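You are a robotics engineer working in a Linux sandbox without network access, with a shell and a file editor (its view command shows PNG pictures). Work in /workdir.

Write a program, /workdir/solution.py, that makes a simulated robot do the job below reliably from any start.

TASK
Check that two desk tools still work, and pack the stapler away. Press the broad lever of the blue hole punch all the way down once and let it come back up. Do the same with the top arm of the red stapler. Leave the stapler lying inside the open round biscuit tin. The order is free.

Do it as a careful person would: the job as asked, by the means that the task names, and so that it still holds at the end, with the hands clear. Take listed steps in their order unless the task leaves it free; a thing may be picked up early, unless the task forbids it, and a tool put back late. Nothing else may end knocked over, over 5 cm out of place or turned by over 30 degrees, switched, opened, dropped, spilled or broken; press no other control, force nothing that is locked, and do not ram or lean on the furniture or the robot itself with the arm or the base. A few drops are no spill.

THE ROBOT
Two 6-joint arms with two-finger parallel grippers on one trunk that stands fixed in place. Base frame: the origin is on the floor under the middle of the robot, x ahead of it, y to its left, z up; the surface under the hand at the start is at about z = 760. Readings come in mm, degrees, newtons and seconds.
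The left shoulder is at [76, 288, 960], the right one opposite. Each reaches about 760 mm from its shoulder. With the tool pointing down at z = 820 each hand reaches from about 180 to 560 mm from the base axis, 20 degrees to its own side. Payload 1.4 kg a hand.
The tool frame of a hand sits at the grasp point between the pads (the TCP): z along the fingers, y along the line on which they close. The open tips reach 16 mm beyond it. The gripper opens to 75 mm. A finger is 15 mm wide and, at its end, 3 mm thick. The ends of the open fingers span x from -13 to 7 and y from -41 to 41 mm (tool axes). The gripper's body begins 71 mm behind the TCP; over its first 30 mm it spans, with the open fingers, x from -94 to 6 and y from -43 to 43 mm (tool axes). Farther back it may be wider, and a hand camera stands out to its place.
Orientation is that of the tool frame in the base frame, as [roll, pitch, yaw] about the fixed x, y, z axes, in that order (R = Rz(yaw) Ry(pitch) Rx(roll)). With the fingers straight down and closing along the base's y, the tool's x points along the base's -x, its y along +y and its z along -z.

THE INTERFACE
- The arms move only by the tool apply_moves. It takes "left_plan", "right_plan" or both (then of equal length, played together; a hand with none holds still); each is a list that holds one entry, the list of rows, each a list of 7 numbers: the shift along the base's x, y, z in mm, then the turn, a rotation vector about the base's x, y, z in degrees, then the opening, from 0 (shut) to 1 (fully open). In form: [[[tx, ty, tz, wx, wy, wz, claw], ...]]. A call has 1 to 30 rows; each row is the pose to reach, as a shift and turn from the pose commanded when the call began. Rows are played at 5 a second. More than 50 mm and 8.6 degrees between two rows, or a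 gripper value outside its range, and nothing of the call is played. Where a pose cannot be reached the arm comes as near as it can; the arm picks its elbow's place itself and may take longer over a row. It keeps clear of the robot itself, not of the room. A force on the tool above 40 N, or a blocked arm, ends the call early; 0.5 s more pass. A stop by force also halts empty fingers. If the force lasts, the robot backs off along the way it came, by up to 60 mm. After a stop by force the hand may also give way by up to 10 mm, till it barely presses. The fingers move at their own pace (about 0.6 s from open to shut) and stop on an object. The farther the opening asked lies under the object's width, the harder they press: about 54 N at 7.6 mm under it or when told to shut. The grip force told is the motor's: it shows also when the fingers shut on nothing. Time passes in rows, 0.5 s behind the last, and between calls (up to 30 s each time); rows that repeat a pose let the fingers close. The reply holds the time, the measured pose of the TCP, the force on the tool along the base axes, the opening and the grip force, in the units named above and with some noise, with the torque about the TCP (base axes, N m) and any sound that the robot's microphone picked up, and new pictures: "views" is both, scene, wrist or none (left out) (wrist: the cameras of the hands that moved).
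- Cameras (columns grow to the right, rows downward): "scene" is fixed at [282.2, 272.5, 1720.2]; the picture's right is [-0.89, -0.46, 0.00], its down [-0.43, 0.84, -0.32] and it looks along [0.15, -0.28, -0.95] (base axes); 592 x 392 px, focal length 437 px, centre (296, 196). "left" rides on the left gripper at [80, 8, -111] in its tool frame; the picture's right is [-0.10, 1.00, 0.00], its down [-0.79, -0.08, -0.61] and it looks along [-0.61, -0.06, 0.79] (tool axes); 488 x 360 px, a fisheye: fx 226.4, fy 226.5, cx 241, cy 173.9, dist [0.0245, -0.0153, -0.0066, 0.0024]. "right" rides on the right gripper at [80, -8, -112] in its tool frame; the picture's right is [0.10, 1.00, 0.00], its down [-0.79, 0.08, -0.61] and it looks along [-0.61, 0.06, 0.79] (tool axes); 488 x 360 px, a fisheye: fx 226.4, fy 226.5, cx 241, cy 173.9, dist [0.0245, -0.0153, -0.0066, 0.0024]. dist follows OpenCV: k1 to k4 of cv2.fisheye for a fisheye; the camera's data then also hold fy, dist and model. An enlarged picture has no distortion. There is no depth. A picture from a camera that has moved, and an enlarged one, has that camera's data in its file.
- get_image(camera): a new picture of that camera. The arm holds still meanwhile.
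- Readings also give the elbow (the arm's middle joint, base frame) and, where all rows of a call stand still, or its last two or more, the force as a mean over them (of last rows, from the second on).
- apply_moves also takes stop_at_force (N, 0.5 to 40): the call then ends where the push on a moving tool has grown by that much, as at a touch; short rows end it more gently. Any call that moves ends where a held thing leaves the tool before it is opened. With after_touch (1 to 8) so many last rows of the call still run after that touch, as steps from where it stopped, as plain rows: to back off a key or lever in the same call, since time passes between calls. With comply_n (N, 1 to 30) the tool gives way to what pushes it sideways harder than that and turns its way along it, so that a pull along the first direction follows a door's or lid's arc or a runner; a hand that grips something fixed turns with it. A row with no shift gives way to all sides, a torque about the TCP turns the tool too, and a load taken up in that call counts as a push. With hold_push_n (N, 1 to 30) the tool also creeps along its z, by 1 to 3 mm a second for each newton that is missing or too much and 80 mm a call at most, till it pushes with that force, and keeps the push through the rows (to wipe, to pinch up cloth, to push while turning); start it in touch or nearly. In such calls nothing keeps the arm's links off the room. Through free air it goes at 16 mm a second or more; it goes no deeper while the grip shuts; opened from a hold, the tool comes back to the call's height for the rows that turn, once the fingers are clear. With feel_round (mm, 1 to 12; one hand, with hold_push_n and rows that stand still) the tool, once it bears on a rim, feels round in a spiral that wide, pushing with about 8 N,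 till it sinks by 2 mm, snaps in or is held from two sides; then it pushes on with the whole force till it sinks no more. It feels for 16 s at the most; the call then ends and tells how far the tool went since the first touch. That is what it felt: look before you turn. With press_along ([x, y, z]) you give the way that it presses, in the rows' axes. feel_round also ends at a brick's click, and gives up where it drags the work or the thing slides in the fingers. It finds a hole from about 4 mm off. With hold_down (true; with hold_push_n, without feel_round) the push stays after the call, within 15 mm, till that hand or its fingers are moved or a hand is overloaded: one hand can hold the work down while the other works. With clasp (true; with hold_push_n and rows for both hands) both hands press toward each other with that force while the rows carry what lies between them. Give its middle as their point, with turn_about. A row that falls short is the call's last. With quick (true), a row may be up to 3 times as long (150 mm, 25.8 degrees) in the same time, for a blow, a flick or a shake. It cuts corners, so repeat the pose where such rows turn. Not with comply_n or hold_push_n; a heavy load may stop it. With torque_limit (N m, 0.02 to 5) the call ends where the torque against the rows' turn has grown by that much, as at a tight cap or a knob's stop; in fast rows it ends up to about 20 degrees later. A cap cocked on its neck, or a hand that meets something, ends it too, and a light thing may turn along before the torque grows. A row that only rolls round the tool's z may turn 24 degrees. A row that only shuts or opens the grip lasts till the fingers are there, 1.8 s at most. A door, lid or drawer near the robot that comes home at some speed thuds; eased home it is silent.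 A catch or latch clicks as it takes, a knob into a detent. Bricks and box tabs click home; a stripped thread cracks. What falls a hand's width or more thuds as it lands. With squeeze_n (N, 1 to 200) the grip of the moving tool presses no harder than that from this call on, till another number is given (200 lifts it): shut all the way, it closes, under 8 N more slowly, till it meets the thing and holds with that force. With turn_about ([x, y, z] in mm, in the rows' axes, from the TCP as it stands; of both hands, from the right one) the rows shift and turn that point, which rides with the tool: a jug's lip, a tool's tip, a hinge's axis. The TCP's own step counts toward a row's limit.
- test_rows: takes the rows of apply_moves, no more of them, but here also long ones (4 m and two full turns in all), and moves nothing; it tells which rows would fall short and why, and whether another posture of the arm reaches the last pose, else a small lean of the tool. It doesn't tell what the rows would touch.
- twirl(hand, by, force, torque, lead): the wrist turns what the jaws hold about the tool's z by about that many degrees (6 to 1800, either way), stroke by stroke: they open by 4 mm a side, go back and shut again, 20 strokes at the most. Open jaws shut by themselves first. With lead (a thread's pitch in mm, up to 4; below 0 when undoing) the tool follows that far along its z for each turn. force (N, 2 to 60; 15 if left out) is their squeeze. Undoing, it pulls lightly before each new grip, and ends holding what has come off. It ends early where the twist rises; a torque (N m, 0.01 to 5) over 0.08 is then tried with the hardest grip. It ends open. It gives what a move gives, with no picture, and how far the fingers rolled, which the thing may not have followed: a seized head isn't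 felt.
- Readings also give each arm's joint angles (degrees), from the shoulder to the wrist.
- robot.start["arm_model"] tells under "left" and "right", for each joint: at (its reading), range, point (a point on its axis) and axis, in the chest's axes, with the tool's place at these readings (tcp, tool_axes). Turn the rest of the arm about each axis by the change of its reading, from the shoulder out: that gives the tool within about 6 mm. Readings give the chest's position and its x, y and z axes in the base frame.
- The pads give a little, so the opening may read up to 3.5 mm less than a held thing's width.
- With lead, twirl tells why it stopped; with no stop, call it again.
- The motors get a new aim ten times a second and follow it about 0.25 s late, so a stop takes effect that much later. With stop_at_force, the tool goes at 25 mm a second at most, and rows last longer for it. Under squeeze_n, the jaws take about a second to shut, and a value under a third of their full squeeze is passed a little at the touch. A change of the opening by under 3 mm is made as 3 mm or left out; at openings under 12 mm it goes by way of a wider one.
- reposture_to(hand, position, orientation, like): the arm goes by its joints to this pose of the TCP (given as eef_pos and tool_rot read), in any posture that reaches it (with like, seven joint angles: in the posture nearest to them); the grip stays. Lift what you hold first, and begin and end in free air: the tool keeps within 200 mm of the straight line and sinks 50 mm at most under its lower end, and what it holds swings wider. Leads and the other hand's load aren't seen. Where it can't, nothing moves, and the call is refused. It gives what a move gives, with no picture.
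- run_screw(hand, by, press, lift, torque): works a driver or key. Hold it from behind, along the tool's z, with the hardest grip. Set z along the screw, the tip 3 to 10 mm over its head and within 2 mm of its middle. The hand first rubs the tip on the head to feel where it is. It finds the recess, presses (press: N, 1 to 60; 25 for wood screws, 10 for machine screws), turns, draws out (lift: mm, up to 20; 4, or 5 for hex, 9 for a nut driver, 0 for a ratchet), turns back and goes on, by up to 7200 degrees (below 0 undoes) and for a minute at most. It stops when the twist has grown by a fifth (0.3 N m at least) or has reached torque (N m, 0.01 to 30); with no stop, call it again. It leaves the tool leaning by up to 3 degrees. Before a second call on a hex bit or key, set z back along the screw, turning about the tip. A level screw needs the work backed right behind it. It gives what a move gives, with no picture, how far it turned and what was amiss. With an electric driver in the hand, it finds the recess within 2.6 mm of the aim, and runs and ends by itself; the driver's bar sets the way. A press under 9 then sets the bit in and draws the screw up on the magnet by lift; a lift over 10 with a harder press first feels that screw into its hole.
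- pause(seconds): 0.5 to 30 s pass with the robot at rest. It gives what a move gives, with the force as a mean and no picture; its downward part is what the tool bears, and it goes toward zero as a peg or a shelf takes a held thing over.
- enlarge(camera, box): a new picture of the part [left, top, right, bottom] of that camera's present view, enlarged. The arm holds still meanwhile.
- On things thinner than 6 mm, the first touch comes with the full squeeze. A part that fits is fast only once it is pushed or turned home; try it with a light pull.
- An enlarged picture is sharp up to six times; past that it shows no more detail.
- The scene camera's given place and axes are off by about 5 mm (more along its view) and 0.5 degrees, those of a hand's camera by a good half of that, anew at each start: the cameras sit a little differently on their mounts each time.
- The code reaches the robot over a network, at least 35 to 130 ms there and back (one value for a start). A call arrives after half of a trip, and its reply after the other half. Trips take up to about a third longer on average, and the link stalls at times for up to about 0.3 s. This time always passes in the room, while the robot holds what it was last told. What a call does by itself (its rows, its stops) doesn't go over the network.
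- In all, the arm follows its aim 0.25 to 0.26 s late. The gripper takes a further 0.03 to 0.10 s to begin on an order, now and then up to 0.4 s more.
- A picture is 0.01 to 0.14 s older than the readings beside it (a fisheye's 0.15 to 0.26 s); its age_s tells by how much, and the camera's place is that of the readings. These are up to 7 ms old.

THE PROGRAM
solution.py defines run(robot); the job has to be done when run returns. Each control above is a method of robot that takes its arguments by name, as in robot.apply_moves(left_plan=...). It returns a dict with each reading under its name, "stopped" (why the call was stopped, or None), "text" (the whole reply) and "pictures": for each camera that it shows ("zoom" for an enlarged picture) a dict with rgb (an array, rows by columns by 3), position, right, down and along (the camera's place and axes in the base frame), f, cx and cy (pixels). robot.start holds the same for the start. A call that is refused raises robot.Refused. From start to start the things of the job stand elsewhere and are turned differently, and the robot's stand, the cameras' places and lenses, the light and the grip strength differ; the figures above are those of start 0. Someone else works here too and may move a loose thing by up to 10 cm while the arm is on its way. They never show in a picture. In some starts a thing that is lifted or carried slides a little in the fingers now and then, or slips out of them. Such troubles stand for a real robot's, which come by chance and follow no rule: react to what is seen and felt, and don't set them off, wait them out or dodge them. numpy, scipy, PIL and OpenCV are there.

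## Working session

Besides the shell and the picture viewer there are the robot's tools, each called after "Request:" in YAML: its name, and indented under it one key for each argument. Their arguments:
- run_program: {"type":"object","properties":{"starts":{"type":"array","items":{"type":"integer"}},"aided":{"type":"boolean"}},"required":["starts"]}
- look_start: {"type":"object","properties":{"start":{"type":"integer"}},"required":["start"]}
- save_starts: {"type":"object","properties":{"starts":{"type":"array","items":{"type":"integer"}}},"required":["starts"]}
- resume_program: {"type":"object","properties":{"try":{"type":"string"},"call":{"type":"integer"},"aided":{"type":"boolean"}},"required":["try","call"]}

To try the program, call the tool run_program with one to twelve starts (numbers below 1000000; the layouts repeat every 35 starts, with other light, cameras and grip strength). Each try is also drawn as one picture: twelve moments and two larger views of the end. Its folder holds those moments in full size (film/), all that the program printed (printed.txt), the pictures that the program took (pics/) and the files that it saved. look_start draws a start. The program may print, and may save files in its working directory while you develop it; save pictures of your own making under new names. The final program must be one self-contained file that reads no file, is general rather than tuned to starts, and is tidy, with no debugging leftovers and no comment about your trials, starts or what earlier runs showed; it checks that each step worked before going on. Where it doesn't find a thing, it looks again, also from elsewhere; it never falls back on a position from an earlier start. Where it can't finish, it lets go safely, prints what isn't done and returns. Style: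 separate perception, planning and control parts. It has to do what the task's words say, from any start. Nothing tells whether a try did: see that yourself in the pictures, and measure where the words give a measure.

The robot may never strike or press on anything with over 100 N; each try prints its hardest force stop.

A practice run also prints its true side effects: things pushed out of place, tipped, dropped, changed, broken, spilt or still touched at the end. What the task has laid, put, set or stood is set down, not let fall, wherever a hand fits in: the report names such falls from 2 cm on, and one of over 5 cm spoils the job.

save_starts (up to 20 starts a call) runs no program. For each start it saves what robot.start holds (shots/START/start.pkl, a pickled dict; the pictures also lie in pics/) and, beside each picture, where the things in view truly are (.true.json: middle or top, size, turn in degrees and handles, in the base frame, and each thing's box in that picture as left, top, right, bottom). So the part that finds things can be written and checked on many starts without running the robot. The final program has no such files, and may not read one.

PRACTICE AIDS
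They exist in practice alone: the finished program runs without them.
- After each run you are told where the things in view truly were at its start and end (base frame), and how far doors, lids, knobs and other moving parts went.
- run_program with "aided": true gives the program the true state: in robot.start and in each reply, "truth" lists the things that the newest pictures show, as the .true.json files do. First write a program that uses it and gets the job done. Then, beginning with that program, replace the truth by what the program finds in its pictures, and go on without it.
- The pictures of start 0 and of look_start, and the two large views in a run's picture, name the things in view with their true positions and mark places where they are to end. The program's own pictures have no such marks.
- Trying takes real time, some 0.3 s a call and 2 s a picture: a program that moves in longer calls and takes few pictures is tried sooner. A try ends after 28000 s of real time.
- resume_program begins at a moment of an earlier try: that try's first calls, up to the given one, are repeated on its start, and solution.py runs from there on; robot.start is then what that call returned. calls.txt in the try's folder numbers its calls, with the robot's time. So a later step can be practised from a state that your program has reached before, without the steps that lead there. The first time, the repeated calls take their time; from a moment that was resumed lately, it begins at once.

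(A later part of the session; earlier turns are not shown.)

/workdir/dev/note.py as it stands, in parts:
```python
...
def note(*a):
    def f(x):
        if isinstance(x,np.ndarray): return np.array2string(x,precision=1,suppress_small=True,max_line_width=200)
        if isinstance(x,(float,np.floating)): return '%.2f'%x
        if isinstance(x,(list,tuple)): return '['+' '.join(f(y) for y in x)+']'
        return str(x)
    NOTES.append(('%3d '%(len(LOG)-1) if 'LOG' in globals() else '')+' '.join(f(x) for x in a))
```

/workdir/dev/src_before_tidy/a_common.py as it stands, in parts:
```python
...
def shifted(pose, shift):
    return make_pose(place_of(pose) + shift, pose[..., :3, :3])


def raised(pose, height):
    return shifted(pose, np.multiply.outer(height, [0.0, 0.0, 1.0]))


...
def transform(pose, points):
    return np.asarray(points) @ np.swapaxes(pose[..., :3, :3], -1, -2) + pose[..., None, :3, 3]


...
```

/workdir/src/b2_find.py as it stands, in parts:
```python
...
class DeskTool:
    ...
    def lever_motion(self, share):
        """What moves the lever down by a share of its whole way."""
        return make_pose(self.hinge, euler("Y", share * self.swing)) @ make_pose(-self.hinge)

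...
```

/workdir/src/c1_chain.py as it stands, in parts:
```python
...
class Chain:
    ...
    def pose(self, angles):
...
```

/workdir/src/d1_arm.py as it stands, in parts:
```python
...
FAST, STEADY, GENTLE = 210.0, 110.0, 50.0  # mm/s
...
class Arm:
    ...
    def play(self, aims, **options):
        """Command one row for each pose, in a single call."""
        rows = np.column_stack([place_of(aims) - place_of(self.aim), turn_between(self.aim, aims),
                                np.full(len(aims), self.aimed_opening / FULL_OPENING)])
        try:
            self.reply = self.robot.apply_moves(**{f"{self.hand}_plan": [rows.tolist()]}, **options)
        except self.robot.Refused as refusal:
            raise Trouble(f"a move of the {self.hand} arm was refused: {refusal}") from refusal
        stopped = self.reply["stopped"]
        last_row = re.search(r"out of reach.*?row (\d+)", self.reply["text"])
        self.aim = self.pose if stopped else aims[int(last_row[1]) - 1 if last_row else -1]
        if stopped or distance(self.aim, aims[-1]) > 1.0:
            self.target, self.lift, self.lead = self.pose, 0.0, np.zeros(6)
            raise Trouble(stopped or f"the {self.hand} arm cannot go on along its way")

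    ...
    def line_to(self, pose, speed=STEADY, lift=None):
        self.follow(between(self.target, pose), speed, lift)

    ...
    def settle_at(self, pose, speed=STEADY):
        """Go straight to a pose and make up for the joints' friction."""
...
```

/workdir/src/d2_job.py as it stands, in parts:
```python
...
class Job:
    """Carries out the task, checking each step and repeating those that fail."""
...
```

```bash
cd /workdir; ls runs/025_start4070/pics; cat runs/025_start4070/printed.txt; awk '{printf "%s:%s:%s  ", $1,$2,$4} END {print ""}' runs/025_start4070/calls.txt | sed 's/apply_moves/mv/g'
```

```text
000_left.json
000_left.png
000_right.json
000_right.png
000_scene.json
000_scene.png
004_scene.json
004_scene.png
005_zoom.json
005_zoom.png
006_zoom.json
006_zoom.png
011_right.json
011_right.png
015_right.json
015_right.png
021_right.json
021_right.png
034_right.json
034_right.png
037_scene.json
037_scene.png
038_zoom.json
038_zoom.png
039_zoom.json
039_zoom.png
044_right.json
044_right.png
048_right.json
048_right.png
058_right.json
058_right.png
072_right.json
072_right.png
074_scene.json
074_scene.png
075_zoom.json
075_zoom.png
076_zoom.json
076_zoom.png
081_right.json
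081_right.png
085_right.json
085_right.png
090_right.json
090_right.png
094_right.json
094_right.png
098_right.json
098_right.png
103_right.json
103_right.png
118_scene.json
118_scene.png
119_zoom.json
119_zoom.png
120_zoom.json
120_zoom.png
125_right.json
125_right.png
130_right.json
130_right.png
134_scene.json
134_scene.png
135_zoom.json
135_zoom.png
136_zoom.json
136_zoom.png
141_right.json
141_right.png
146_right.json
146_right.png
151_right.json
151_right.png
155_right.json
155_right.png
160_right.json
160_right.png
164_right.json
164_right.png
180_scene.json
180_scene.png
181_zoom.json
181_zoom.png
182_zoom.json
182_zoom.png
186_left.json
186_left.png
191_left.json
191_left.png
197_left.json
197_left.png
202_left.json
202_left.png
206_left.json
206_left.png
211_left.json
211_left.png
216_left.json
216_left.png
221_left.json
221_left.png
226_left.json
226_left.png
229_left.json
229_left.png
232_left.json
232_left.png
243_scene.json
243_scene.png
244_zoom.json
244_zoom.png
245_zoom.json
245_zoom.png
Setback: the right hand has come down on something.
Setback: the stapler is not where it was.
Done.
1:3.2:mv  2:5.5:mv  3:5.6:get_image  4:5.7:enlarge  5:6.0:enlarge  6:7.9:mv  7:11.9:mv  8:12.9:pause  9:13.0:get_image  10:14.2:mv  11:15.4:mv  12:16.5:pause  13:16.5:get_image  14:17.7:mv  15:19.5:mv  16:20.9:mv  17:21.9:pause  18:22.0:get_image  19:23.4:mv  20:24.8:mv  21:26.4:mv  22:28.0:mv  23:29.6:mv  24:32.7:mv  25:34.3:mv  26:36.1:mv  27:37.1:pause  28:37.2:get_image  29:41.3:mv  30:41.4:get_image  31:41.4:enlarge  32:41.8:enlarge  33:43.7:mv  34:47.5:mv  35:48.5:pause  36:48.6:get_image  37:49.8:mv  38:51.0:mv  39:52.0:pause  40:52.1:get_image  41:53.3:mv  42:54.5:mv  43:55.7:mv  44:57.4:mv  45:58.8:mv  46:60.0:mv  47:61.0:pause  48:61.1:get_image  49:62.5:mv  50:63.9:mv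  51:65.3:mv  52:66.9:mv  53:68.4:mv  54:69.8:mv  55:73.0:mv  56:74.6:mv  57:76.3:mv  58:77.4:pause  59:77.5:get_image  60:81.3:mv  61:81.4:get_image  62:81.4:enlarge  63:81.8:enlarge  64:84.7:mv  65:88.5:mv  66:89.5:pause  67:89.6:get_image  68:90.8:mv  69:92.0:mv  70:93.0:pause  71:93.1:get_image  72:94.3:mv  73:95.9:mv  74:97.0:pause  75:97.0:get_image  76:98.7:mv  77:99.7:pause  78:99.8:get_image  79:101.0:mv  80:102.8:mv  81:103.8:pause  82:103.9:get_image  83:106.0:mv  84:107.3:mv  85:108.3:pause  86:108.4:get_image  87:111.2:mv  88:112.4:mv  89:113.6:mv  90:114.8:mv  91:116.1:mv  92:117.5:mv  93:119.1:mv  94:120.8:mv  95:122.3:mv  96:123.9:mv  97:128.5:mv  98:128.5:get_image  99:128.6:enlarge  100:128.9:enlarge  101:133.3:mv  102:137.8:mv  103:138.9:pause  104:139.0:get_image  105:140.2:mv  106:141.4:mv  107:142.6:mv  108:143.6:pause  109:143.7:get_image  110:145.3:mv  111:149.7:mv  112:149.7:get_image  113:149.8:enlarge  114:150.1:enlarge  115:154.1:mv  116:158.7:mv  117:159.7:pause  118:159.8:get_image  119:161.0:mv  120:162.2:mv  121:163.3:mv  122:164.4:pause  123:164.5:get_image  124:165.7:mv  125:167.2:mv  126:168.3:pause  127:168.4:get_image  128:170.0:mv  129:171.2:mv  130:172.2:pause  131:172.3:get_image  132:173.5:mv  133:175.3:mv  134:176.4:pause  135:176.4:get_image  136:178.3:mv  137:179.5:mv  138:180.5:pause  139:180.6:get_image  140:182.4:mv  141:183.6:mv  142:185.1:mv  143:186.3:mv  144:187.5:mv  145:188.7:mv  146:189.8:mv  147:191.2:mv  148:192.6:mv  149:194.6:mv  150:195.8:mv  151:197.8:mv  152:202.3:mv  153:202.4:get_image  154:202.5:enlarge  155:202.8:enlarge  156:206.9:mv  157:211.8:mv  158:212.9:pause  159:213.0:get_image  160:214.2:mv  161:215.4:mv  162:216.4:pause  163:216.5:get_image  164:217.7:mv  165:218.9:mv  166:220.1:mv  167:221.9:mv  168:223.0:pause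  169:223.1:get_image  170:224.9:mv  171:226.1:mv  172:227.1:pause  173:227.2:get_image  174:228.4:mv  175:230.2:mv  176:231.2:pause  177:231.3:get_image  178:233.3:mv  179:234.5:mv  180:235.7:mv  181:236.7:pause  182:236.8:get_image  183:239.0:mv  184:240.2:mv  185:241.2:pause  186:241.3:get_image  187:246.1:mv  188:247.3:mv  189:248.6:mv  190:249.6:pause  191:249.7:get_image  192:251.3:mv  193:252.5:mv  194:253.6:pause  195:253.6:get_image  196:255.3:mv  197:256.4:pause  198:256.4:get_image  199:258.9:mv  200:260.0:pause  201:260.0:get_image  202:261.8:mv  203:263.0:mv  204:264.2:mv  205:265.8:mv  206:267.1:mv  207:268.3:mv  208:269.5:mv  209:271.4:mv  210:274.6:mv  211:274.7:get_image  212:274.8:enlarge  213:275.1:enlarge  
```

```bash
cd /workdir; cat > solution.py <<'EOF'
def run(robot):
    print(robot.start["text"])
    print(robot.start.get("stopped"))
    r = robot.get_image(camera="right")
    print(r.get("truth"))
    r = robot.pause(seconds=1.0)
    print(r["text"])
EOF
cat dev/build.sh; cat dev/final.py; ls dev
```

```text
cd /workdir; cat src/a_common.py dev/note.py src/b1_view.py src/b2_find.py src/c1_chain.py src/c2_plan.py src/d1_arm.py src/d2_job.py dev/tap.py dev/wrap.py $1 > solution.py; python3 -c "import solution"
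import re
parts=['a_common','b1_view','b2_find','c1_chain','c2_plan','d1_arm','d2_job']
s='\n\n\n'.join(open(f'/workdir/src/{p}.py').read().strip('\n') for p in parts)+'\n'
s=re.sub(r'(?m)^ *note\(.*\n','',s)
s=s.replace('except Trouble as trouble:\n            self.put_back','except Trouble:\n            self.put_back')
assert not re.search(r'note\(|TRUTH|truth|pickle|open\(',s.replace('opened(',''))
open('/workdir/solution.py','w').write(s)
L=s.split('\n'); print(len(L),'lines; over 100:',sum(len(l)>100 for l in L),'max',max(map(len,L)))
import ast,collections
t=ast.parse(s); names=collections.Counter(re.findall(r'[A-Za-z_]\w*',s))
defs=[n.name for n in ast.walk(t) if isinstance(n,(ast.FunctionDef,ast.ClassDef))]+[n.id for n in ast.walk(t) if isinstance(n,ast.Name) and isinstance(n.ctx,ast.Store)]+[n.attr for n in ast.walk(t) if isinstance(n,ast.Attribute) and isinstance(n.ctx,ast.Store)]
print('unused',[d for d in set(defs) if names[d]<2])
for i,l in enumerate(L):
    if len(l)>100: print(i+1,l)
base.py
bfing.py
build.sh
bundle.py
bundle2.py
bundle3.py
col.py
e1.py
e2.py
e3.py
e4.py
ed.py
final.py
final_v1.py
final_v2.py
grip.py
hook1.py
hook2.py
hook3.py
hook4.py
k.py
kin.py
lev.pkl
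lib.py
lst.py
m1.png
m2.png
m_hole.png
m_stap.png
mkset.py
mont.py
note.py
o1.txt
o2.txt
pic.py
scenes.pkl
set1.pkl
src_before_tidy
stiff.py
t1.py
t10.py
t11.py
t12.py
t13.py
t14.py
t15.py
t16.py
t17.py
t18.py
t19.py
t2.py
t20.py
t21.py
t22.py
t23.py
t24.py
t25.py
t3.py
t4.py
t5.py
t6.py
t7.py
t8.py
t9.py
tap.py
tips.py
v1.py
wrap.py
```

Request:
resume_program:
  try: "025_start30"
  call: 25
  aided: true

```text
start 30: the program ran to its end; ended at 32 s after 2 calls; force stops 1, the hardest at 40 N; side effects: punch lever is still touched; picture: runs/026_start30/film.png
truly, at the start (base frame, mm): hole punch lever middle [480.0, -100.0, 818.0], turned to -0.0 degrees (shut 0.0, open 16.0); stapler arm middle [405.0, -352.0, 801.0], turned to -0.0 degrees (shut 0.0, open 9.0); stapler middle [405.0, -353.0, 776.0], turned 84.0 degrees; biscuit tin middle [444.0, 80.0, 802.0], turned -95.0 degrees; lid middle [470.0, 380.0, 777.0], turned -90.0 degrees; hole punch middle [490.0, -100.0, 779.0], turned -90.0 degrees
truly, at the end (base frame, mm): hole punch lever middle [478.0, -100.0, 816.0], turned to 3.4 degrees (shut 0.0, open 16.0); stapler arm middle [405.0, -352.0, 801.0], turned to -0.0 degrees (shut 0.0, open 9.0); stapler middle [405.0, -353.0, 776.0], turned 84.0 degrees; biscuit tin middle [444.0, 80.0, 802.0], turned -95.0 degrees; hole punch middle [490.0, -100.0, 779.0], turned -90.0 degrees; eraser middle [680.0, -90.0, 766.0], turned -65.0 degrees; lid middle [470.0, 380.0, 777.0], turned -90.0 degrees; pencil middle [735.0, -75.0, 764.0], turned -96.0 degrees; grey board middle [695.0, -255.0, 761.0], turned -4.0 degrees; bone folder middle [705.0, 102.0, 763.0], turned -78.0 degrees
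truly, parts that move: hole punch lever turns from 0 (shut) to 16 (open) degrees: -0 at the start, -0 to 13.1 on the way, 3.4 at the end; stapler arm turns from 0 (shut) to 9 (open) degrees: -0 at the start, -0 to -0 on the way, -0 at the end
d): the force on the tool passed its limit at 40 N (the readings are from after the stop); the commanded pose is now the measured one
[{'name': 'hole punch lever', 'centre': [478.0, -100.0, 816.0], 'handles': [[451.0, -100.0, 828.0]], 'moves': 'turns', 'axis': [0.0, -1.0, 0.0], 'pivot': [519.0, -100.0, 794.0], 'now': 3.3, 'shut_open': [0.0, 16.0]}, {'name': 'stapler arm', 'centre': [405.0, -352.0, 801.0], 'handles': [[401.0, -393.0, 816.0]], 'moves': 'turns', 'axis': [0.99, -0.11, 0.0], 'pivot': [411.0, -294.0, 784.0], 'now': -0.0, 'shut_open': [0.0, 9.0]}, {'name': 'stapler', 'centre': [405.0, -353.0, 776.0], 'size': [150.0, 38.0, 32.0], 'yaw': 84.0, 'tilt': 0, 'foot_top_z': [760.0, 792.0]}, {'name': 'biscuit tin', 'centre': [444.0, 80.0, 802.0], 'size': [196.0, 196.0, 85.0], 'yaw': -95.0, 'tilt': 0, 'foot_top_z': [760.0, 845.0]}, {'name': 'hole punch', 'centre': [490.0, -100.0, 779.0], 'size': [115.0, 105.0, 38.0], 'yaw': -90.0, 'tilt': 0, 'foot_top_z': [760.0, 798.0]}, {'name': 'eraser', 'centre': [680.0, -90.0, 766.0], 'size': [62.0, 22.0, 12.0], 'yaw': -65.0, 'tilt': 0, 'foot_top_z': [760.0, 772.0]}, {'name': 'lid', 'centre': [470.0, 380.0, 777.0], 'size': [202.0, 202.0, 34.0], 'yaw': -90.0, 'tilt': 0, 'foot_top_z': [760.0, 794.0], 'handles': [[470.0, 380.0, 789.0]]}, {'name': 'pencil', 'centre': [735.0, -75.0, 764.0], 'size': [172.0, 8.0, 8.0], 'yaw': -96.0, 'tilt': 0, 'foot_top_z': [760.0, 768.0]}, {'name': 'grey board', 'centre': [695.0, -255.0, 761.0], 'size': [105.0, 148.0, 2.0], 'yaw': -4.0, 'tilt': 0, 'foot_top_z': [760.0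, 762.0]}, {'name': 'bone folder', 'centre': [705.0, 102.0, 763.0], 'size': [145.0, 22.0, 7.0], 'yaw': -78.0, 'tilt': 0, 'foot_top_z': [760.0, 767.0]}]
t: 31.8
left_eef_pos: [293.4, 494.7, 976.2]
left_tool_rot: [179.7, 18.0, -140.4]
left_force: [0.2, 0.8, 0.4]
left_mean force: [0.2, -0.23, -0.05]
left_wrist_torque: [0.0, -0.02, 0.01]
left_opening: 75.1
left_grip_force: 0.1
left_joint angles: [-39.7, -0.1, 0.0, 105.1, 57.0, 90.3, -0.1]
left_elbow: [75.1, 312.0, 1223.9]
right_eef_pos: [453.5, -87.6, 850.8]
right_tool_rot: [179.1, 16.0, -152.0]
right_force: [-0.8, -0.2, 6.6]
right_mean force: [-0.36, -0.75, 6.35]
right_wrist_torque: [-0.07, 0.16, 0.03]
right_opening: 12.6
right_grip_force: 0.1
right_joint angles: [28.0, 37.9, 0.0, 83.1, 43.1, 89.2, 0.0]
right_elbow: [220.8, -213.8, 1168.1]
chest position: [0.0, -0.2, 960.0]
chest axes: [[1.0, 0.0, 0.0001], [0.0, 1.0, 0.0], [-0.0001, 0.0, 1.0]]
stops so far: 1, the hardest at 40 N
```

```bash
cd /workdir; head -30 runs/026_start30/printed.txt | cut -c1-250; cat dev/tap.py dev/note.py dev/wrap.py; cat > solution.py <<'EOF'
def run(robot):
    s = robot.start
    print({k: s[k] for k in s if k.startswith("right") })
    print(s["text"][-200:])
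    r = robot.get_image(camera="right")
    r = robot.enlarge(camera="scene", box=[200, 100, 400, 300])
EOF
```

```text
t: 30.1
left_eef_pos: [293.4, 494.7, 976.3]
left_tool_rot: [179.7, 18.0, -140.4]
left_force: [0.3, 0.3, 0.8]
left_wrist_torque: [0.0, -0.04, 0.01]
left_opening: 75.1
left_grip_force: 0.1
left_joint angles: [-39.7, -0.1, 0.0, 105.1, 57.0, 90.3, -0.1]
left_elbow: [75.1, 312.0, 1223.9]
right_eef_pos: [453.4, -87.6, 850.8]
right_tool_rot: [179.1, 16.0, -152.0]
right_force: [0.4, -1.2, 5.7]
right_wrist_torque: [-0.05, 0.13, 0.04]
right_opening: 12.6
right_grip_force: 0.1
right_joint angles: [28.0, 37.9, 0.0, 83.1, 43.1, 89.1, 0.1]
right_elbow: [220.8, -213.8, 1168.1]
right joints allow a turn about the tool's z of: [120.0, -120.0]
chest position: [0.0, -0.2, 960.0]
chest axes: [[1.0, 0.0, 0.0001], [0.0, 1.0, 0.0], [-0.0001, 0.0, 1.0]]
heard: thud
stops so far: 1, the hardest at 40 N
stopped in row 4 (right hand): the force on the tool passed its limit at 40 N (the readings are from after the stop); the commanded pose is now the measured one
stopped in row 4 (right hand): the force on the tool passed its limit at 40 N (the readings are from after the stop); the commanded pose is now the measured one
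[{'name': 'hole punch lever', 'centre': [478.0, -100.0, 816.0], 'handles': [[451.0, -100.0, 828.0]], 'moves': 'turns', 'axis': [0.0, -1.0, 0.0], 'pivot': [519.0, -100.0, 794.0], 'now': 3.3, 'shut_open': [0.0, 16.0]}, {'name': 'stapler arm', 'centre':
t: 31.8
left_eef_pos: [293.4, 494.7, 976.2]
left_tool_rot: [179.7, 18.0, -140.4]
left_force: [0.2, 0.8, 0.4]
left_mean force: [0.2, -0.23, -0.05]
import pickle, time
LOG=[]
class Tap:
    """Development only: records every call."""
    def __init__(s,robot):
        s._r=robot; s.start=robot.start; s.Refused=robot.Refused; s.last=dict(robot.start); s.tag=''; s.T={}
        s._note('start',{},robot.start)
    def _note(s,name,k,o):
        for t in o.get('truth') or []: s.T[t['name']]=t
        s.last={**s.last,'pictures':{},**o}; s.last.pop('arm_model',None)
        LOG.append(dict(name=name,args=k,tag=s.tag,o=s.last,T=dict(s.T)))
        extra=[l for l in o['text'].split('\n') if name=='apply_moves' and not l.startswith(('t:','left_','right_','chest','left joints','right joints'))]
        if extra or o.get('stopped'): note('   [call %d t=%s]'%(len(LOG)-1,o.get('t')),o.get('stopped'),extra)
    def __getattr__(s,name):
        f=getattr(s._r,name)
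        def g(**k):
            o=f(**k); s._note(name,k,o); return o
        return g
    def save(s): pickle.dump(LOG,open('log.pkl','wb'))
NOTES=[]
def note(*a):
    def f(x):
        if isinstance(x,np.ndarray): return np.array2string(x,precision=1,suppress_small=True,max_line_width=200)
        if isinstance(x,(float,np.floating)): return '%.2f'%x
        if isinstance(x,(list,tuple)): return '['+' '.join(f(y) for y in x)+']'
        return str(x)
    NOTES.append(('%3d '%(len(LOG)-1) if 'LOG' in globals() else '')+' '.join(f(x) for x in a))

_run=run
def TRUTH(tool):
    T=_tap.T
    if not T: return ''
    if tool is None: t=T['stapler']; return (t['centre'],t['yaw'],t['tilt'],t['foot_top_z'])
    return T['stapler arm' if tool is STAPLER else 'hole punch lever']['now']
def run(robot):
    global _tap
    import traceback
    _tap=Tap(robot)
    try: _run(_tap)
    except Exception: print(traceback.format_exc()[-500:])
    finally:
        _tap.save(); open('notes.txt','w').write('\n'.join(NOTES)+'\n')
def _record(name):
    f=globals()[name]
    def g(view,*a):
        if LOG: LOG[-1].setdefault('fits',[]).append((name,[(x.tool.name,x.tool.upright,x.pose) if isinstance(x,Placed) else x for x in a]))
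        return f(view,*a)
    globals()[name]=g
for _n in('sight_tool','sight_tin'): _record(_n)
```

Request:
resume_program:
  try: "025_start30"
  call: 24

```text
start 30: the program ran to its end; ended at 29 s after 2 calls; force stops 0; side effects: punch lever is still touched; picture: runs/027_start30/film.png
truly, at the start (base frame, mm): hole punch lever middle [480.0, -100.0, 818.0], turned to -0.0 degrees (shut 0.0, open 16.0); stapler arm middle [405.0, -352.0, 801.0], turned to -0.0 degrees (shut 0.0, open 9.0); stapler middle [405.0, -353.0, 776.0], turned 84.0 degrees; biscuit tin middle [444.0, 80.0, 802.0], turned -95.0 degrees; lid middle [470.0, 380.0, 777.0], turned -90.0 degrees; hole punch middle [490.0, -100.0, 779.0], turned -90.0 degrees
truly, at the end (base frame, mm): hole punch lever middle [475.0, -100.0, 808.0], turned to 13.1 degrees (shut 0.0, open 16.0); stapler arm middle [405.0, -352.0, 801.0], turned to -0.0 degrees (shut 0.0, open 9.0); stapler middle [405.0, -353.0, 776.0], turned 84.0 degrees; biscuit tin middle [444.0, 80.0, 802.0], turned -95.0 degrees; hole punch middle [490.0, -100.0, 779.0], turned -90.0 degrees; eraser middle [680.0, -90.0, 766.0], turned -65.0 degrees; lid middle [470.0, 380.0, 777.0], turned -90.0 degrees; pencil middle [735.0, -75.0, 764.0], turned -96.0 degrees; grey board middle [695.0, -255.0, 761.0], turned -4.0 degrees; bone folder middle [705.0, 102.0, 763.0], turned -78.0 degrees
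truly, parts that move: hole punch lever turns from 0 (shut) to 16 (open) degrees: -0 at the start, -0 to 13.1 on the way, 13.1 at the end; stapler arm turns from 0 (shut) to 9 (open) degrees: -0 at the start, -0 to -0 on the way, -0 at the end
{'right_eef_pos': [448.5, -88.5, 835.7], 'right_tool_rot': [178.7, 13.8, -152.0], 'right_force': [1.4, 0.1, 11.6], 'right_wrist_torque': [-0.14, 0.16, 0.07], 'right_opening': 12.6, 'right_grip_force': 0.1, 'right_joint angles': [28.1, 39.9, 0.0, 83.1, 43.2, 88.7, 0.0], 'right_elbow': [226.8, -210.8, 1163.1], "right joints allow a turn about the tool's z of": [120.0, -120.0]}
226.8, -210.8, 1163.1]
right joints allow a turn about the tool's z of: [120.0, -120.0]
chest position: [0.0, -0.1, 960.0]
chest axes: [[1.0, 0.0, 0.0002], [0.0, 1.0, -0.0001], [-0.0002, 0.0001, 1.0]]
```

```bash
cd /workdir/dev; cat t7.py; python3 t7.py 018; python3 t7.py 015; grep -n "GREATEST_PUSH\|PRESS_OPENING\|CLEAR_OPENING" ../src/*.py | head -20; grep -h "push" ../runs/018_start8[01]/notes.txt | head -40
```

```text
import sys,glob,re
for f in sorted(sum([glob.glob('/workdir/runs/%s*/notes.txt'%a) for a in sys.argv[1:]],[])):
    out=[];cur=[];L=open(f).read().split('\n')
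    for i,l in enumerate(L):
        if ' push ' in l:
            w=l.split(); cur.append('%.0f'%float(w[3])+('*' if 'thud' in L[i-1] else '')+('!' if w[-1] in('16.00','9.00') else ''))
        elif cur and 'sight' in l:
            out.append(' '.join(cur)+' up %s/%s'%(l.split()[-1],L[i+1].split()[-1])); cur=[]
    print(f[14:25],' || '.join(out))
018_start75 2 9 18 21*! 24! up 0.34/0.93 || 3 9 17 21*! 24! up 0.48/0.97
018_start77 2 9 18 23*! 26! up 0.50/1.05 || -0 6 14 16*! 18! up 0.41/0.89
018_start78 3 11! 19* 22! up 0.36/0.86 || -1 3 11 15! 17! 21! 21! up 0.37/0.79
018_start79 8 15 21*! 21! up 0.36/0.92 || 0 5 11 16*! 17! up 0.37/0.75
018_start80 4 12 19*! 20! up 0.36/1.19 || -4 1 9 13*! 15! up 0.43/0.88
018_start81 4 12 20 23*! 25! up 0.34/0.98 || -0 4 10 17* 19! up 0.25/0.31
018_start82 3 11 18 21*! 22! up 0.32/0.77 || -1 3 9 15* 18! up 0.37/0.32
018_start83 6 12 20 24*! 26! up 0.33/1.18 || 4 9 16 22*! 24! up 0.53/1.03
018_start84 7 14 23*! 24! up 0.37/1.02 || 6 11 17 21*! 23! up 0.24/0.30
018_start85 -1 6 12 18* 21! up 0.41/1.24 || -4 2 9 13*! 14! up 0.42/0.84
018_start86 -1 5 13 19*! 21! up 0.33/0.94 || 2 8 15 19*! 22! up 0.36/0.79
018_start87 3 12 18 22*! 23! up 0.32/1.11 || 1 8 15 20*! 24! up 0.25/0.69
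015_start46 5 12 19 26*! 28! up 0.38/1.09 || 5 9 16 23*! 25! up 0.25/0.31
015_start48 2 9 17 19*! 22! up 0.31/1.25 || -1 4 10 15*! 17! up 0.57/1.01
015_start49 -2 5 14 16*! 18! up 0.37/1.03 || -4 1 8 13*! 15! up 0.29/0.39
015_start50 3 10 19 23*! 25! up 0.45/1.26 || 5 11 19 23*! 24! up 0.44/0.98
015_start51 3 12 21*! 23! up 0.34/0.97 || 2 7 15 20*! 23! up 0.44/0.91
015_start52 -0 5 14 19*! 21! up 0.34/1.11 || 0 6 15 19*! 22! up 0.23/0.32
015_start53 -0 6 15 19*! 20! up 0.31/1.26 || -2 3 9 15*! 16! up 0.28/0.28
015_start54 4 14 21*! 22! up 0.34/1.14 || 2 6 12 18*! 19! up 0.26/0.25
../src/c1_chain.py:6:PRESS_OPENING, CLEAR_OPENING = 13.0, 66.0
../src/c1_chain.py:7:GREATEST_PUSH = 33.0
../src/c2_plan.py:5:    finger = [(x, CLEAR_OPENING / 2 + thickness, z)
../src/c2_plan.py:84:        if chain.allows(deepest - GREATEST_PUSH * chain.give(deepest)):
../src/d2_job.py:17:    def hover(self, target, height, opening=CLEAR_OPENING):
../src/d2_job.py:55:    for force in np.linspace(6.0, GREATEST_PUSH, 7):
../src/d2_job.py:61:        felt = depth > bottom and arm.upward_force > GREATEST_PUSH - 7.0
../src/d2_job.py:92:                                CLEAR_OPENING if upright else FULL_OPENING)
../src/d2_job.py:243:            arm.set_opening(PRESS_OPENING)
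../src/d2_job.py:250:            arm.set_opening(CLEAR_OPENING)
 21   push 6.00 3.55 [-1.6  1.7  6. ] [-1.9 -0.3] [-0.   0.6 -0. ] 4.70
 22   push 10.50 12.15 [-1.4  1.2  8.9] [-4.9 -0.2] [ 0.2  1.3 -0.2] 11.10
 23   push 15.00 18.95 [-0.7  2.2 14.2] [-7.6 -0.5] [ 0.2  0.9 -0.3] 16.00
 24   push 19.50 20.25 [ 1.2  0.8 19.9] [-8.3 -0.6] [ 0.3  0.1 -0.4] 16.00
 48   push 6.00 -4.30 [ 0.9 -1.1  7. ] [-2.7 -2.7] [-0.1  0.5  0.2] 1.90
 49   push 10.50 1.40 [-1.4 -0.9  9.7] [-3.8 -3.3] [-0.4  0.9  0.3] 4.40
 50   push 15.00 9.10 [-0.4 -0.7 15. ] [-4.8 -4.7] [-0.6  1.   0.2] 7.80
 51   push 19.50 12.60 [ 2.5 -0.3 21.2] [-5.8 -5.6] [-0.6  0.9  0.1] 9.00
 52   push 24.00 14.70 [-1.8 -0.2 25.4] [-7.8 -6.1] [-0.7  1.   0. ] 9.00
 24   push 6.00 3.81 [1.3 0.4 5.6] [-2.6 -1. ] [-0.3  0.6  0.2] 2.60
 25   push 10.50 11.51 [2.2 0.1 9.9] [-6.  -0.6] [-0.3  1.2  0.2] 8.30
 26   push 15.00 19.91 [ 0.4 -0.5 13.5] [-9.2 -0.4] [-0.3  1.2  0.3] 14.70
 27   push 19.50 22.51 [ 2.2  1.4 20.8] [-9.8 -0.5] [-0.3  0.8  0.3] 16.00
 28   push 24.00 24.91 [ 1.5  1.8 25.9] [-12.2  -1. ] [-0.6  0.9  0.5] 16.00
 73   push 6.00 -0.25 [-1.5  0.   6.1] [-1.8 -0.3] [-0.1  0.3  0.3] 0.30
 74   push 10.50 3.85 [0.7 0.4 8.9] [-1.5 -1.9] [-0.2  0.4  0.1] 2.40
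 75   push 15.00 9.85 [ 0.3  0.3 11.9] [-1.3 -3. ] [-0.4  0.6 -0. ] 5.30
 76   push 19.50 16.95 [-0.1  0.4 15.3] [-1.2 -4.4] [-0.6  0.5 -0. ] 8.60
 77   push 24.00 18.85 [-1.3  0.  23.6] [-0.7 -4.2] [-0.2  0.7 -0. ] 9.00
```

```bash
cd /workdir; cat src/c2_plan.py
```

```text
def hand_outline():
    """Points on the outside of the open fingers and of the camera, in the tool frame."""
    sections = [(15, -8, 3, 2), (-3, -17, 6, 2), (-20, -28, 10, 2), (-40, -45, 17, 3),
                (-60, -90, 25, 4)]
    finger = [(x, CLEAR_OPENING / 2 + thickness, z)
              for z, back, thickness, count in sections for x in np.linspace(back, 7, count)]
    camera = [(30, 4, -120), (55, 4, -120), (71, 18, -118), (89, 18, -104), (103, 18, -122)]
    return mirrored(finger + camera)


HAND_OUTLINE = hand_outline()
STAPLER_OUTLINE = mirrored([(x, 19, 0) for x in np.linspace(-75, 75, 7)])


def box_distance(beyond):
    return np.linalg.norm(np.maximum(beyond, 0), axis=-1) + np.minimum(beyond.max(-1), 0)


def tin_clearance(points, layout):
    """The least distance from each set of points to the tin's wall."""
    local = points - place_of(layout.tin)
    wall = np.abs(np.hypot(local[..., 0], local[..., 1]) - TIN_RADIUS) - 1.5
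    return box_distance(np.stack([wall, local[..., 2] - TIN_HEIGHT], -1)).min(-1)


def clearance(points, layout):
    """The least distance from each set of points to the hole punch or the tin's wall."""
    local = (points - place_of(layout.punch.pose)) @ layout.punch.pose[:3, :3]
    to_punch = box_distance(np.abs(local) - PUNCH.corners.max(0)).min(-1)
    return np.minimum(to_punch, tin_clearance(points, layout))


def combinations(*choices):
    return [values.ravel() for values in np.meshgrid(*choices)]


def shortfall(value, wanted, scale, least=-np.inf):
    """A cost that grows as a value falls short of what is wanted."""
    return np.where(value < least, np.inf, (np.maximum(wanted - value, 0.0) / scale)**2)


def reach_cost(chain, hand_poses):
    """Zero where a pose leaves the arm reach to spare for corrections."""
    lean = chain.needed_lean(hand_poses, (-6, -3, 0, 3, 6, 10, 15, 20, 25, 30))
    roll = np.abs(chain.angles(hand_poses)[..., 5])
    return shortfall(-lean, 6.0, 6.0) + shortfall(-roll, -90.0, 10.0)


def holding_cost(chain, hand_poses, layout):
    """How awkward it is to take or release the stapler with the hand at these poses."""
    room = clearance(transform(hand_poses, HAND_OUTLINE), layout)
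    cramped = shortfall(room, 28.0, 10.0, least=-6.0)
    return reach_cost(chain, raised(hand_poses, LOW_CARRY)) + cramped


def stapler_grips(stapler):
    """Poses of the hand astride the stapler near its middle, and their costs."""
    along, heading, tilt = combinations([-15.0, 0.0, 15.0] if stapler.upright else [-15.0],
                                        [0.0, 180.0], np.arange(-14.0, 36.0, 7.0))
    height = 34.0 + 0.13 * along if stapler.upright else np.full_like(along, 22.0)
    grips = tool_pose(np.column_stack([along, 0 * along, height]), heading, tilt)
    return grips, ((tilt - 7.0) / 20.0)**2 + (along / 15.0)**2


def plan_press(chains, layout, placed):
    """The hand, and its pose as it first touches the lever."""
    tool, pose = placed.tool, placed.pose
    if not tool.upright:
        raise Trouble(f"the {tool.name} lies on its side")
    point = transform(pose, [tool.press_point])[0]
    options = []
    for hand, chain in chains.items():
        # Two fingertips astride the stapler's narrow back cannot slip off it.
        headings = yaw_of(pose) + np.array([0, 180]) if tool is STAPLER else [chain.bearing(point)]
        heading, skew, tilt = combinations(headings, range(-45, 46, 15), range(0, 41, 5))
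        touches = tool_pose(point, heading + skew, tilt) @ make_pose(-FINGERTIP)
        room = tin_clearance(transform(touches, HAND_OUTLINE), layout)
        costs = (reach_cost(chain, raised(touches, LOW_CARRY)) + ((tilt - 10) / 15)**2
                 + (skew / 25)**2 + shortfall(room, 40.0, 10.0, least=0.0))
        options += [(cost, hand, touch) for cost, touch in zip(costs, touches) if np.isfinite(cost)]
    for cost, hand, touch in sorted(options, key=lambda option: option[0]):
        chain = chains[hand]
        deepest = chain.angles(chain.within_reach(raised(touch, -20.0)))
        if chain.allows(deepest - GREATEST_PUSH * chain.give(deepest)):
            note("plan press", tool.name, hand, cost, chain.angles(touch))
            return hand, touch
    raise Trouble(f"no hand can press the {tool.name} where it stands")


@dataclass
class Transfer:
    """One hand's move of the stapler: into the tin, or to a spot on the way there."""

    hand: str
    grip: np.ndarray  # the hand's pose in the stapler's frame
    goal: np.ndarray
    into_tin: bool


def tin_goals(chain, grips, layout):
    """For each grip, the best pose of the stapler in the tin and its cost."""
    goals = table_pose(*layout.tin[:2, 3], np.arange(0.0, 360.0, 10.0), TIN_FLOOR)
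    hands = goals[:, None] @ grips
    costs = holding_cost(chain, hands, layout) + 0.3 * reach_cost(chain, raised(hands, HIGH_CARRY))
    costs += (chain.angles(hands)[..., 5] / 150.0)**2
    return goals[costs.argmin(0)], costs.min(0)


def free_spots(chains, layout, most=700):
    """Poses in which the stapler can stand on bare table, near enough to be passed on."""
    places = plan_grid(*WORK_AREA, 12.0).reshape(-1, 3)
    far = np.max([np.linalg.norm((places - chain.base)[:, :2], axis=1) for chain in chains], axis=0)
    usable = (far < 590.0) & (layout.table.least(layout.table.to_edge, places[:, None]) > 30.0)
    usable &= np.linalg.norm(places - place_of(layout.tin), axis=1) > TIN_RADIUS
    yaws = np.arange(0.0, 360.0, 10.0)
    spots = table_pose(places[usable, :1], places[usable, 1:2], yaws).reshape(-1, 4, 4)
    outlines = transform(spots, STAPLER_OUTLINE)
    costs = (shortfall(layout.table.least(layout.table.to_edge, outlines), 55.0, 15.0, least=15.0)
             + shortfall(layout.table.least(layout.table.to_clutter, outlines), 30.0, 8.0)
             + shortfall(clearance(outlines, layout), 45.0, 15.0, least=12.0))
    best = np.argsort(costs + np.repeat(shortfall(-far[usable], -470.0, 30.0), len(yaws)))[:most]
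    return spots[best], costs[best]


def plan_transfer(chains, layout):
    """The next move of the stapler toward the tin."""
    grips, grip_costs = stapler_grips(layout.stapler.tool)
    options = []
    for hand, chain in chains.items():
        taking = grip_costs + holding_cost(chain, layout.stapler.pose @ grips, layout)
        own, taking = grips[np.isfinite(taking)], taking[np.isfinite(taking)]
        if not len(own):
            continue
        goals, packing = tin_goals(chain, own, layout)
        best = np.argmin(taking + packing)
        options.append((taking[best] + packing[best], Transfer(hand, own[best], goals[best], True)))

        for other in chains.values():
            packing = grip_costs + tin_goals(other, grips, layout)[1]
            useful = np.isfinite(packing)
            spots, spot_costs = free_spots([chain, other], layout) if useful.any() else ([], [])
            if not len(spots):
                continue
            retaking = holding_cost(other, spots[:, None] @ grips[useful], layout)
            onward = spot_costs + (retaking + packing[useful]).min(1)
            costs = taking + holding_cost(chain, spots[:, None] @ own, layout) + onward[:, None]
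            spot, best = np.unravel_index(costs.argmin(), costs.shape)
            options.append((costs[spot, best] + 2.0, Transfer(hand, own[best], spots[spot], False)))
    note("options", [(c, t.hand, t.into_tin) for c, t in options])
    cost, transfer = min(options, key=lambda option: option[0], default=(np.inf, None))
    if not np.isfinite(cost):
        raise Trouble("the arms cannot bring the stapler to the tin from where it is")
    note("plan", transfer.hand, place_of(transfer.grip), transfer.grip[:3, 2] * 57, place_of(transfer.goal), yaw_of(transfer.goal), transfer.into_tin)
    return transfer


def plan_carry(chain, layout, transfer):
    """The stapler's way from above its place to above its goal: low if there is room, else high."""
    start, share = layout.stapler.pose, np.linspace(0.0, 1.0, 21)
    ends = np.array([start, transfer.goal])
    bearings = chain.bearing(place_of(ends))
    rolls = wrapped(yaw_of(ends @ transfer.grip) + 180.0 - bearings)
    turn = np.diff(bearings + rolls)[0]
    timings = np.array([share, share**3, 1 - (1 - share)**3])
    line = place_of(start) + np.outer(share, place_of(transfer.goal) - place_of(start))
    upright = make_pose([0, 0, 0], euler("Z", (timings - 1) * turn) @ transfer.goal[:3, :3])
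    if not transfer.into_tin:
        bows = plan_grid((-120, -120), (121, 121), 24.0).reshape(-1, 3) * [1, 1, 0]
        places = line + bows[:, None] * (4 * share * (1 - share))[:, None]
        ways = raised(shifted(upright, places[:, None]), LOW_CARRY).reshape(-1, len(share), 4, 4)
        room = clearance(transform(ways, STAPLER_OUTLINE), layout)
        middles = place_of(ways)[..., None, :]
        costs = (shortfall(room, 45.0, 12.0, least=min(15.0, room[0, 0] - 1, room[0, -1] - 1))
                 + shortfall(layout.table.least(layout.table.to_edge, middles), 60.0, 15.0)
                 + shortfall(layout.table.least(layout.table.to_clutter, middles), 50.0, 25.0)
                 + 0.5 * holding_cost(chain, ways @ transfer.grip, layout)).mean(1)
        costs += distance(ways[:, 1:], ways[:, :-1]).sum(1) / 200.0
        note("carry", costs.min(), room[costs.argmin()].min(), turn)
        if np.isfinite(costs.min()):
            return ways[costs.argmin()]
    return raised(shifted(upright[0], line), HIGH_CARRY)


def carrying_poses(chain, stapler, way, grip):
    """Hand poses within reach for a way of the stapler; a leant stapler is held higher."""
    hands = chain.within_reach(way @ grip)
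    wanted, lowest = (transform(poses, stapler.corners)[..., 2].min(-1)
                      for poses in (way, hands @ np.linalg.inv(grip)))
    return raised(hands, np.maximum(wanted - lowest, 0.0))


def plan_lookouts(chain):
    """Poses from which a hand's camera overlooks its half of the table."""
    places = np.array([(x, np.sign(chain.base[1]) * y, TABLE_Z + 210.0)
                       for x, y in ((400, 260), (400, 90), (490, 170))])
    return chain.within_reach(tool_pose(places, chain.bearing(places), 0.0))
```

```bash
cd /workdir; python3 dev/final.py; md5sum solution.py dev/final_v2.py; cat src/c1_chain.py; cat dev/hook4.py; ls runs/026_start30/* runs/027_start30/*
```

```text
1329 lines; over 100: 0 max 100
unused []
4a925fa99b58dfc1dde049ddef3551e4  solution.py
4a925fa99b58dfc1dde049ddef3551e4  dev/final_v2.py
# =============================================================================
# Planning
# =============================================================================

FINGERTIP = np.array([2.0, 0.0, 15.0])
PRESS_OPENING, CLEAR_OPENING = 13.0, 66.0
GREATEST_PUSH = 33.0
LOW_CARRY, HIGH_CARRY = 25.0, TIN_HEIGHT + 52.0


class Chain:
    """Closed-form kinematics of an arm.

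    Its six angles are the shoulder's swivel, the upper arm's lean from upright,
    the bends of elbow and wrist, and the tool's swing and roll.
    """

    MARGINS = np.array([5.0, 5.0, 0.0, 6.0, 8.0, 6.0])
    LEAST_BEND = 27.0
    STIFFNESS = np.array([80.0, 80.0, 80.0, 10.0, 10.0, 10.0]) * 1000  # N mm / rad

    def __init__(self, model, chest):
        moving = [0, 1, 3, 4, 5, 6]
        points = np.array(model["point"])[moving] + chest
        axes = np.array(model["axis"])[moving]
        tool = make_pose(np.add(model["tcp"], chest), np.array(model["tool_axes"]).T)
        wrist = points[5] + axes[5] * (axes[5] @ (points[4] - points[5]))
        self.base = np.append(points[0, :2], points[1, 2])
        self.shoulder = np.linalg.norm(points[1] - self.base)
        self.links = np.linalg.norm(np.diff([*points[1:4], wrist], axis=0), axis=1)
        self.tool_offset = (place_of(tool) - wrist) @ tool[:3, :3]

        angles = self.angles(tool)
        frame = euler("ZY", angles[0], angles[1:4].sum())
        own_axes = [[0, 0, 1], *[frame[:, 1]] * 3, frame[:, 0], tool[:3, 2]]
        signs = np.sign((axes * own_axes).sum(1))
        spans = (np.array(model["range"]) - np.array(model["at"])[:, None])[moving]
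        low, high = np.sort(angles[:, None] + signs[:, None] * spans).T
        self.low, self.high = low + self.MARGINS, high - self.MARGINS
        self.low[2] = self.LEAST_BEND

    def pose(self, angles):
        angles = np.asarray(angles, float)
        swivel, slopes = angles[..., 0], np.cumsum(angles[..., 1:4], -1)
        out = self.shoulder + np.sin(np.radians(slopes)) @ self.links
        wrist = np.stack([out * np.cos(np.radians(swivel)), out * np.sin(np.radians(swivel)),
                          np.cos(np.radians(slopes)) @ self.links], -1)
        rotation = euler("ZYX", swivel, slopes[..., 2], angles[..., 4]) @ euler("Z", angles[..., 5])
        return make_pose(self.base + wrist + rotation @ self.tool_offset, rotation)

    def angles(self, pose):
        """The elbow-up posture for a pose; the elbow is straight where it is too far."""
        upper, fore, drop = self.links
        wrist = place_of(pose) - pose[..., :3, :3] @ self.tool_offset - self.base
        swivel = np.arctan2(wrist[..., 1], wrist[..., 0])
        cos, sin = np.cos(swivel)[..., None], np.sin(swivel)[..., None]
        outward = cos * pose[..., 0, :3] + sin * pose[..., 1, :3]
        across = cos * pose[..., 1, :3] - sin * pose[..., 0, :3]
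        slope = np.arctan2(outward[..., 2], pose[..., 2, 2]) % (2 * np.pi)
        out = np.hypot(wrist[..., 0], wrist[..., 1]) - self.shoulder - drop * np.sin(slope)
        up = wrist[..., 2] - drop * np.cos(slope)
        bend = np.arccos(np.clip((out**2 + up**2 - upper**2 - fore**2) / (2 * upper * fore), -1, 1))
        lean = np.arctan2(out, up) - np.arctan2(fore * np.sin(bend), upper + fore * np.cos(bend))
        swing = -np.arcsin(np.clip(across[..., 2], -1, 1))
        roll = np.arctan2(across[..., 0], across[..., 1])
        return np.degrees(np.stack([swivel, lean, bend, slope - lean - bend, swing, roll], -1))

    def allows(self, angles):
        return ((angles >= self.low) & (angles <= self.high)).all(-1)

    def bearing(self, position):
        offset = position - self.base
        return np.degrees(np.arctan2(offset[..., 1], offset[..., 0]))

    def leant(self, pose, lean):
        """The pose with its fingers leant away from the shoulder, which adds reach."""
        axis = unit(np.cross(place_of(pose) - self.base, [0.0, 0.0, 1.0]))
        return turned(pose, axis * np.asarray(lean)[..., None])

    def needed_lean(self, pose, leans=np.arange(0.0, 60.0, 0.5)):
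        """The first of some leans that brings a pose within reach; infinite if none does."""
        poses = pose.reshape(-1, 4, 4)
        needed = np.full(len(poses), np.inf)
        for lean in leans:
            left = np.flatnonzero(np.isinf(needed))
            if len(left):
                needed[left[self.allows(self.angles(self.leant(poses[left], lean)))]] = lean
        return needed.reshape(pose.shape[:-2])

    def within_reach(self, pose):
        lean = self.needed_lean(pose)
        if not np.isfinite(lean).all():
            raise Trouble("a pose is out of reach")
        return self.leant(pose, lean)

    def joint_way(self, start, end):
        return self.pose(np.linspace(self.angles(start), self.angles(end), 40))

    def give(self, angles):
        """By how many degrees each joint's command has to lead it to lift 1 N at the fingertip."""
        nudge = 0.01
        nudged = self.pose(angles[..., None, :] + nudge * np.eye(7, 6))
        tips = transform(nudged, [FINGERTIP])[..., 0, 2]
        levers = (tips[..., :6] - tips[..., 6:]) / np.radians(nudge)
        return np.degrees(levers / self.STIFFNESS)



_enter=Carry.enter_tin; _state={'n':0}
def _e(self):
    _enter(self); _state['n']+=1
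    if _state['n']==1: raise Trouble('on purpose, inside the tin')
Carry.enter_tin=_e
Job.press=lambda self,kind,leeway: True
runs/026_start30/calls.txt
runs/026_start30/film.png
runs/026_start30/printed.txt
runs/026_start30/solution.py
runs/027_start30/calls.txt
runs/027_start30/film.png
runs/027_start30/printed.txt
runs/027_start30/solution.py

runs/026_start30/film:
00_0s.png
01_5s.png
02_5s.png
03_11s.png
04_11s.png
05_17s.png
06_17s.png
07_22s.png
08_22s.png
09_27s.png
10_27s.png
11_32s.png

runs/026_start30/pics:
032_right.json
032_right.png

runs/027_start30/film:
00_0s.png
01_5s.png
02_5s.png
03_11s.png
04_11s.png
05_17s.png
06_17s.png
07_22s.png
08_22s.png
09_27s.png
10_27s.png
11_29s.png

runs/027_start30/pics:
031_right.json
031_right.png
032_zoom.json
032_zoom.png
```

```bash
cd /workdir; cat > dev/hook5.py <<'EOF'

def push_lever(arm, placed, touch):
    motions = placed.pose @ placed.tool.lever_motion(np.linspace(0.0, 1.0, 9))
    arc = transform(motions, [placed.tool.press_point])[:, 0]
    arc -= arc[0]
    stroke = -arc[-1, 2]
    def push(force, depth, speed):
        shift = [*(np.interp(depth, -arc[:, 2], arc[:, axis]) for axis in (0, 1)), -depth]
        arm.line_to(shifted(touch, shift), speed, lift=-force)
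        return touch[2, 3] - arm.pose[2, 3]
    for speed in (15., 25., 50., 110.):
        for first in (4.5, 6.0, 7.5):
            out=[]
            try:
                depth = push(2.0, 0.0, 50.)
                for force in np.arange(first, 31, 4.5):
                    depth = push(force, min(depth, stroke + 10.0), speed)
                    out.append('%.1f/%.0f%s'%(depth, arm.upward_force, '*' if 'thud' in arm.reply['text'] else ''))
            except Trouble as t:
                out.append('STOP%s(%s)'%('*' if 'thud' in arm.reply['text'] else '', re.findall(r'(\d+) N',str(t))))
            note('EXP', placed.tool.name[:4], speed, first, ' '.join(out))
            push(0.0, 0.0, 50.)
            arm.settle_at(raised(touch, 10.0), GENTLE)
    return True
Job.pack=lambda self,leeway: True
EOF
sh dev/build.sh dev/hook5.py
```

```text
(no output)
```

Request:
run_program:
  starts: [30,31,33]

```text
start 30: the program ran to its end; ended at 461 s after 281 calls; force stops 0; side effects: none; picture: runs/028_start30/film.png
truly, at the start (base frame, mm): hole punch lever middle [480.0, -100.0, 818.0], turned to -0.0 degrees (shut 0.0, open 16.0); stapler arm middle [405.0, -352.0, 801.0], turned to -0.0 degrees (shut 0.0, open 9.0); stapler middle [405.0, -353.0, 776.0], turned 84.0 degrees; biscuit tin middle [444.0, 80.0, 802.0], turned -95.0 degrees; lid middle [470.0, 380.0, 777.0], turned -90.0 degrees; hole punch middle [490.0, -100.0, 779.0], turned -90.0 degrees
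truly, at the end (base frame, mm): hole punch lever middle [479.0, -101.0, 818.0], turned to -0.0 degrees (shut 0.0, open 16.0); stapler arm middle [438.0, -404.0, 801.0], turned to -0.0 degrees (shut 0.0, open 9.0); stapler middle [438.0, -405.0, 776.0], turned 76.0 degrees; biscuit tin middle [444.0, 80.0, 802.0], turned -95.0 degrees; lid middle [470.0, 380.0, 777.0], turned -90.0 degrees
truly, parts that move: hole punch lever turns from 0 (shut) to 16 (open) degrees: -0 at the start, -0 to 16 on the way, -0 at the end; stapler arm turns from 0 (shut) to 9 (open) degrees: -0 at the start, -0 to 9 on the way, -0 at the end
Setback: the stapler is not where it was.
Done.

start 31: the program ran to its end; ended at 493 s after 287 calls; force stops 0; side effects: none; picture: runs/028_start31/film.png
truly, at the start (base frame, mm): hole punch lever middle [480.0, 0.0, 818.0], turned to -0.0 degrees (shut 0.0, open 16.0); stapler arm middle [506.0, -180.0, 801.0], turned to -0.0 degrees (shut 0.0, open 9.0); stapler middle [505.0, -179.0, 776.0], turned -41.0 degrees; biscuit tin middle [489.0, 206.0, 802.0], turned -83.0 degrees; lid middle [470.0, 480.0, 777.0], turned -90.0 degrees; hole punch middle [490.0, 0.0, 779.0], turned -90.0 degrees; glue pot middle [705.0, 385.0, 783.0], turned -90.0 degrees; bone folder middle [704.0, 202.0, 763.0], turned -78.0 degrees; grey board middle [695.0, -155.0, 761.0], turned -4.0 degrees; ruler middle [680.0, -560.0, 761.0], turned -88.0 degrees; sponge middle [715.0, 530.0, 775.0]; eraser middle [680.0, 10.0, 766.0], turned -65.0 degrees; iron weight middle [828.0, -288.0, 799.0], turned -90.0 degrees; pencil middle [735.0, 25.0, 764.0], turned -96.0 degrees; foil sheet middle [824.0, 365.0, 761.0], its own corners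 [[776.0, 440.0, 761.0], [773.0, 291.0, 760.0], [873.0, 289.0, 760.0], [875.0, 439.0, 761.0]], 100% lying open
truly, at the end (base frame, mm): hole punch lever middle [479.0, 0.0, 818.0], turned to -0.0 degrees (shut 0.0, open 16.0); stapler arm middle [427.0, -140.0, 801.0], turned to -0.0 degrees (shut 0.0, open 9.0); stapler middle [426.0, -140.0, 776.0], turned -44.0 degrees; biscuit tin middle [489.0, 206.0, 802.0], turned -83.0 degrees; lid middle [470.0, 480.0, 777.0], turned -90.0 degrees; ruler middle [680.0, -560.0, 761.0], turned -88.0 degrees
truly, parts that move: hole punch lever turns from 0 (shut) to 16 (open) degrees: -0 at the start, -0 to 16 on the way, -0 at the end; stapler arm turns from 0 (shut) to 9 (open) degrees: -0 at the start, -0 to 9 on the way, -0 at the end
Setback: the stapler is not where it was.
Done.

start 33: the program ran to its end; ended at 501 s after 282 calls; force stops 0; side effects: none; picture: runs/028_start33/film.png
truly, at the start (base frame, mm): hole punch lever middle [530.0, -100.0, 818.0], turned to -0.0 degrees (shut 0.0, open 16.0); stapler arm middle [513.0, -398.0, 801.0], turned to -0.0 degrees (shut 0.0, open 9.0); stapler middle [514.0, -399.0, 776.0], turned 149.0 degrees; biscuit tin middle [542.0, 121.0, 802.0], turned -42.0 degrees; lid middle [520.0, 380.0, 777.0], turned -90.0 degrees; hole punch middle [540.0, -100.0, 779.0], turned -90.0 degrees
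truly, at the end (base frame, mm): hole punch lever middle [530.0, -100.0, 818.0], turned to -0.0 degrees (shut 0.0, open 16.0); stapler arm middle [488.0, -466.0, 801.0], turned to -0.0 degrees (shut 0.0, open 9.0); stapler middle [489.0, -466.0, 776.0], turned 180.0 degrees; biscuit tin middle [542.0, 121.0, 802.0], turned -42.0 degrees; lid middle [520.0, 380.0, 777.0], turned -90.0 degrees
truly, parts that move: hole punch lever turns from 0 (shut) to 16 (open) degrees: -0 at the start, -0 to 16 on the way, -0 at the end; stapler arm turns from 0 (shut) to 9 (open) degrees: -0 at the start, -0 to 9 on the way, -0 at the end
Setback: the stapler is not where it was.
Done.
```

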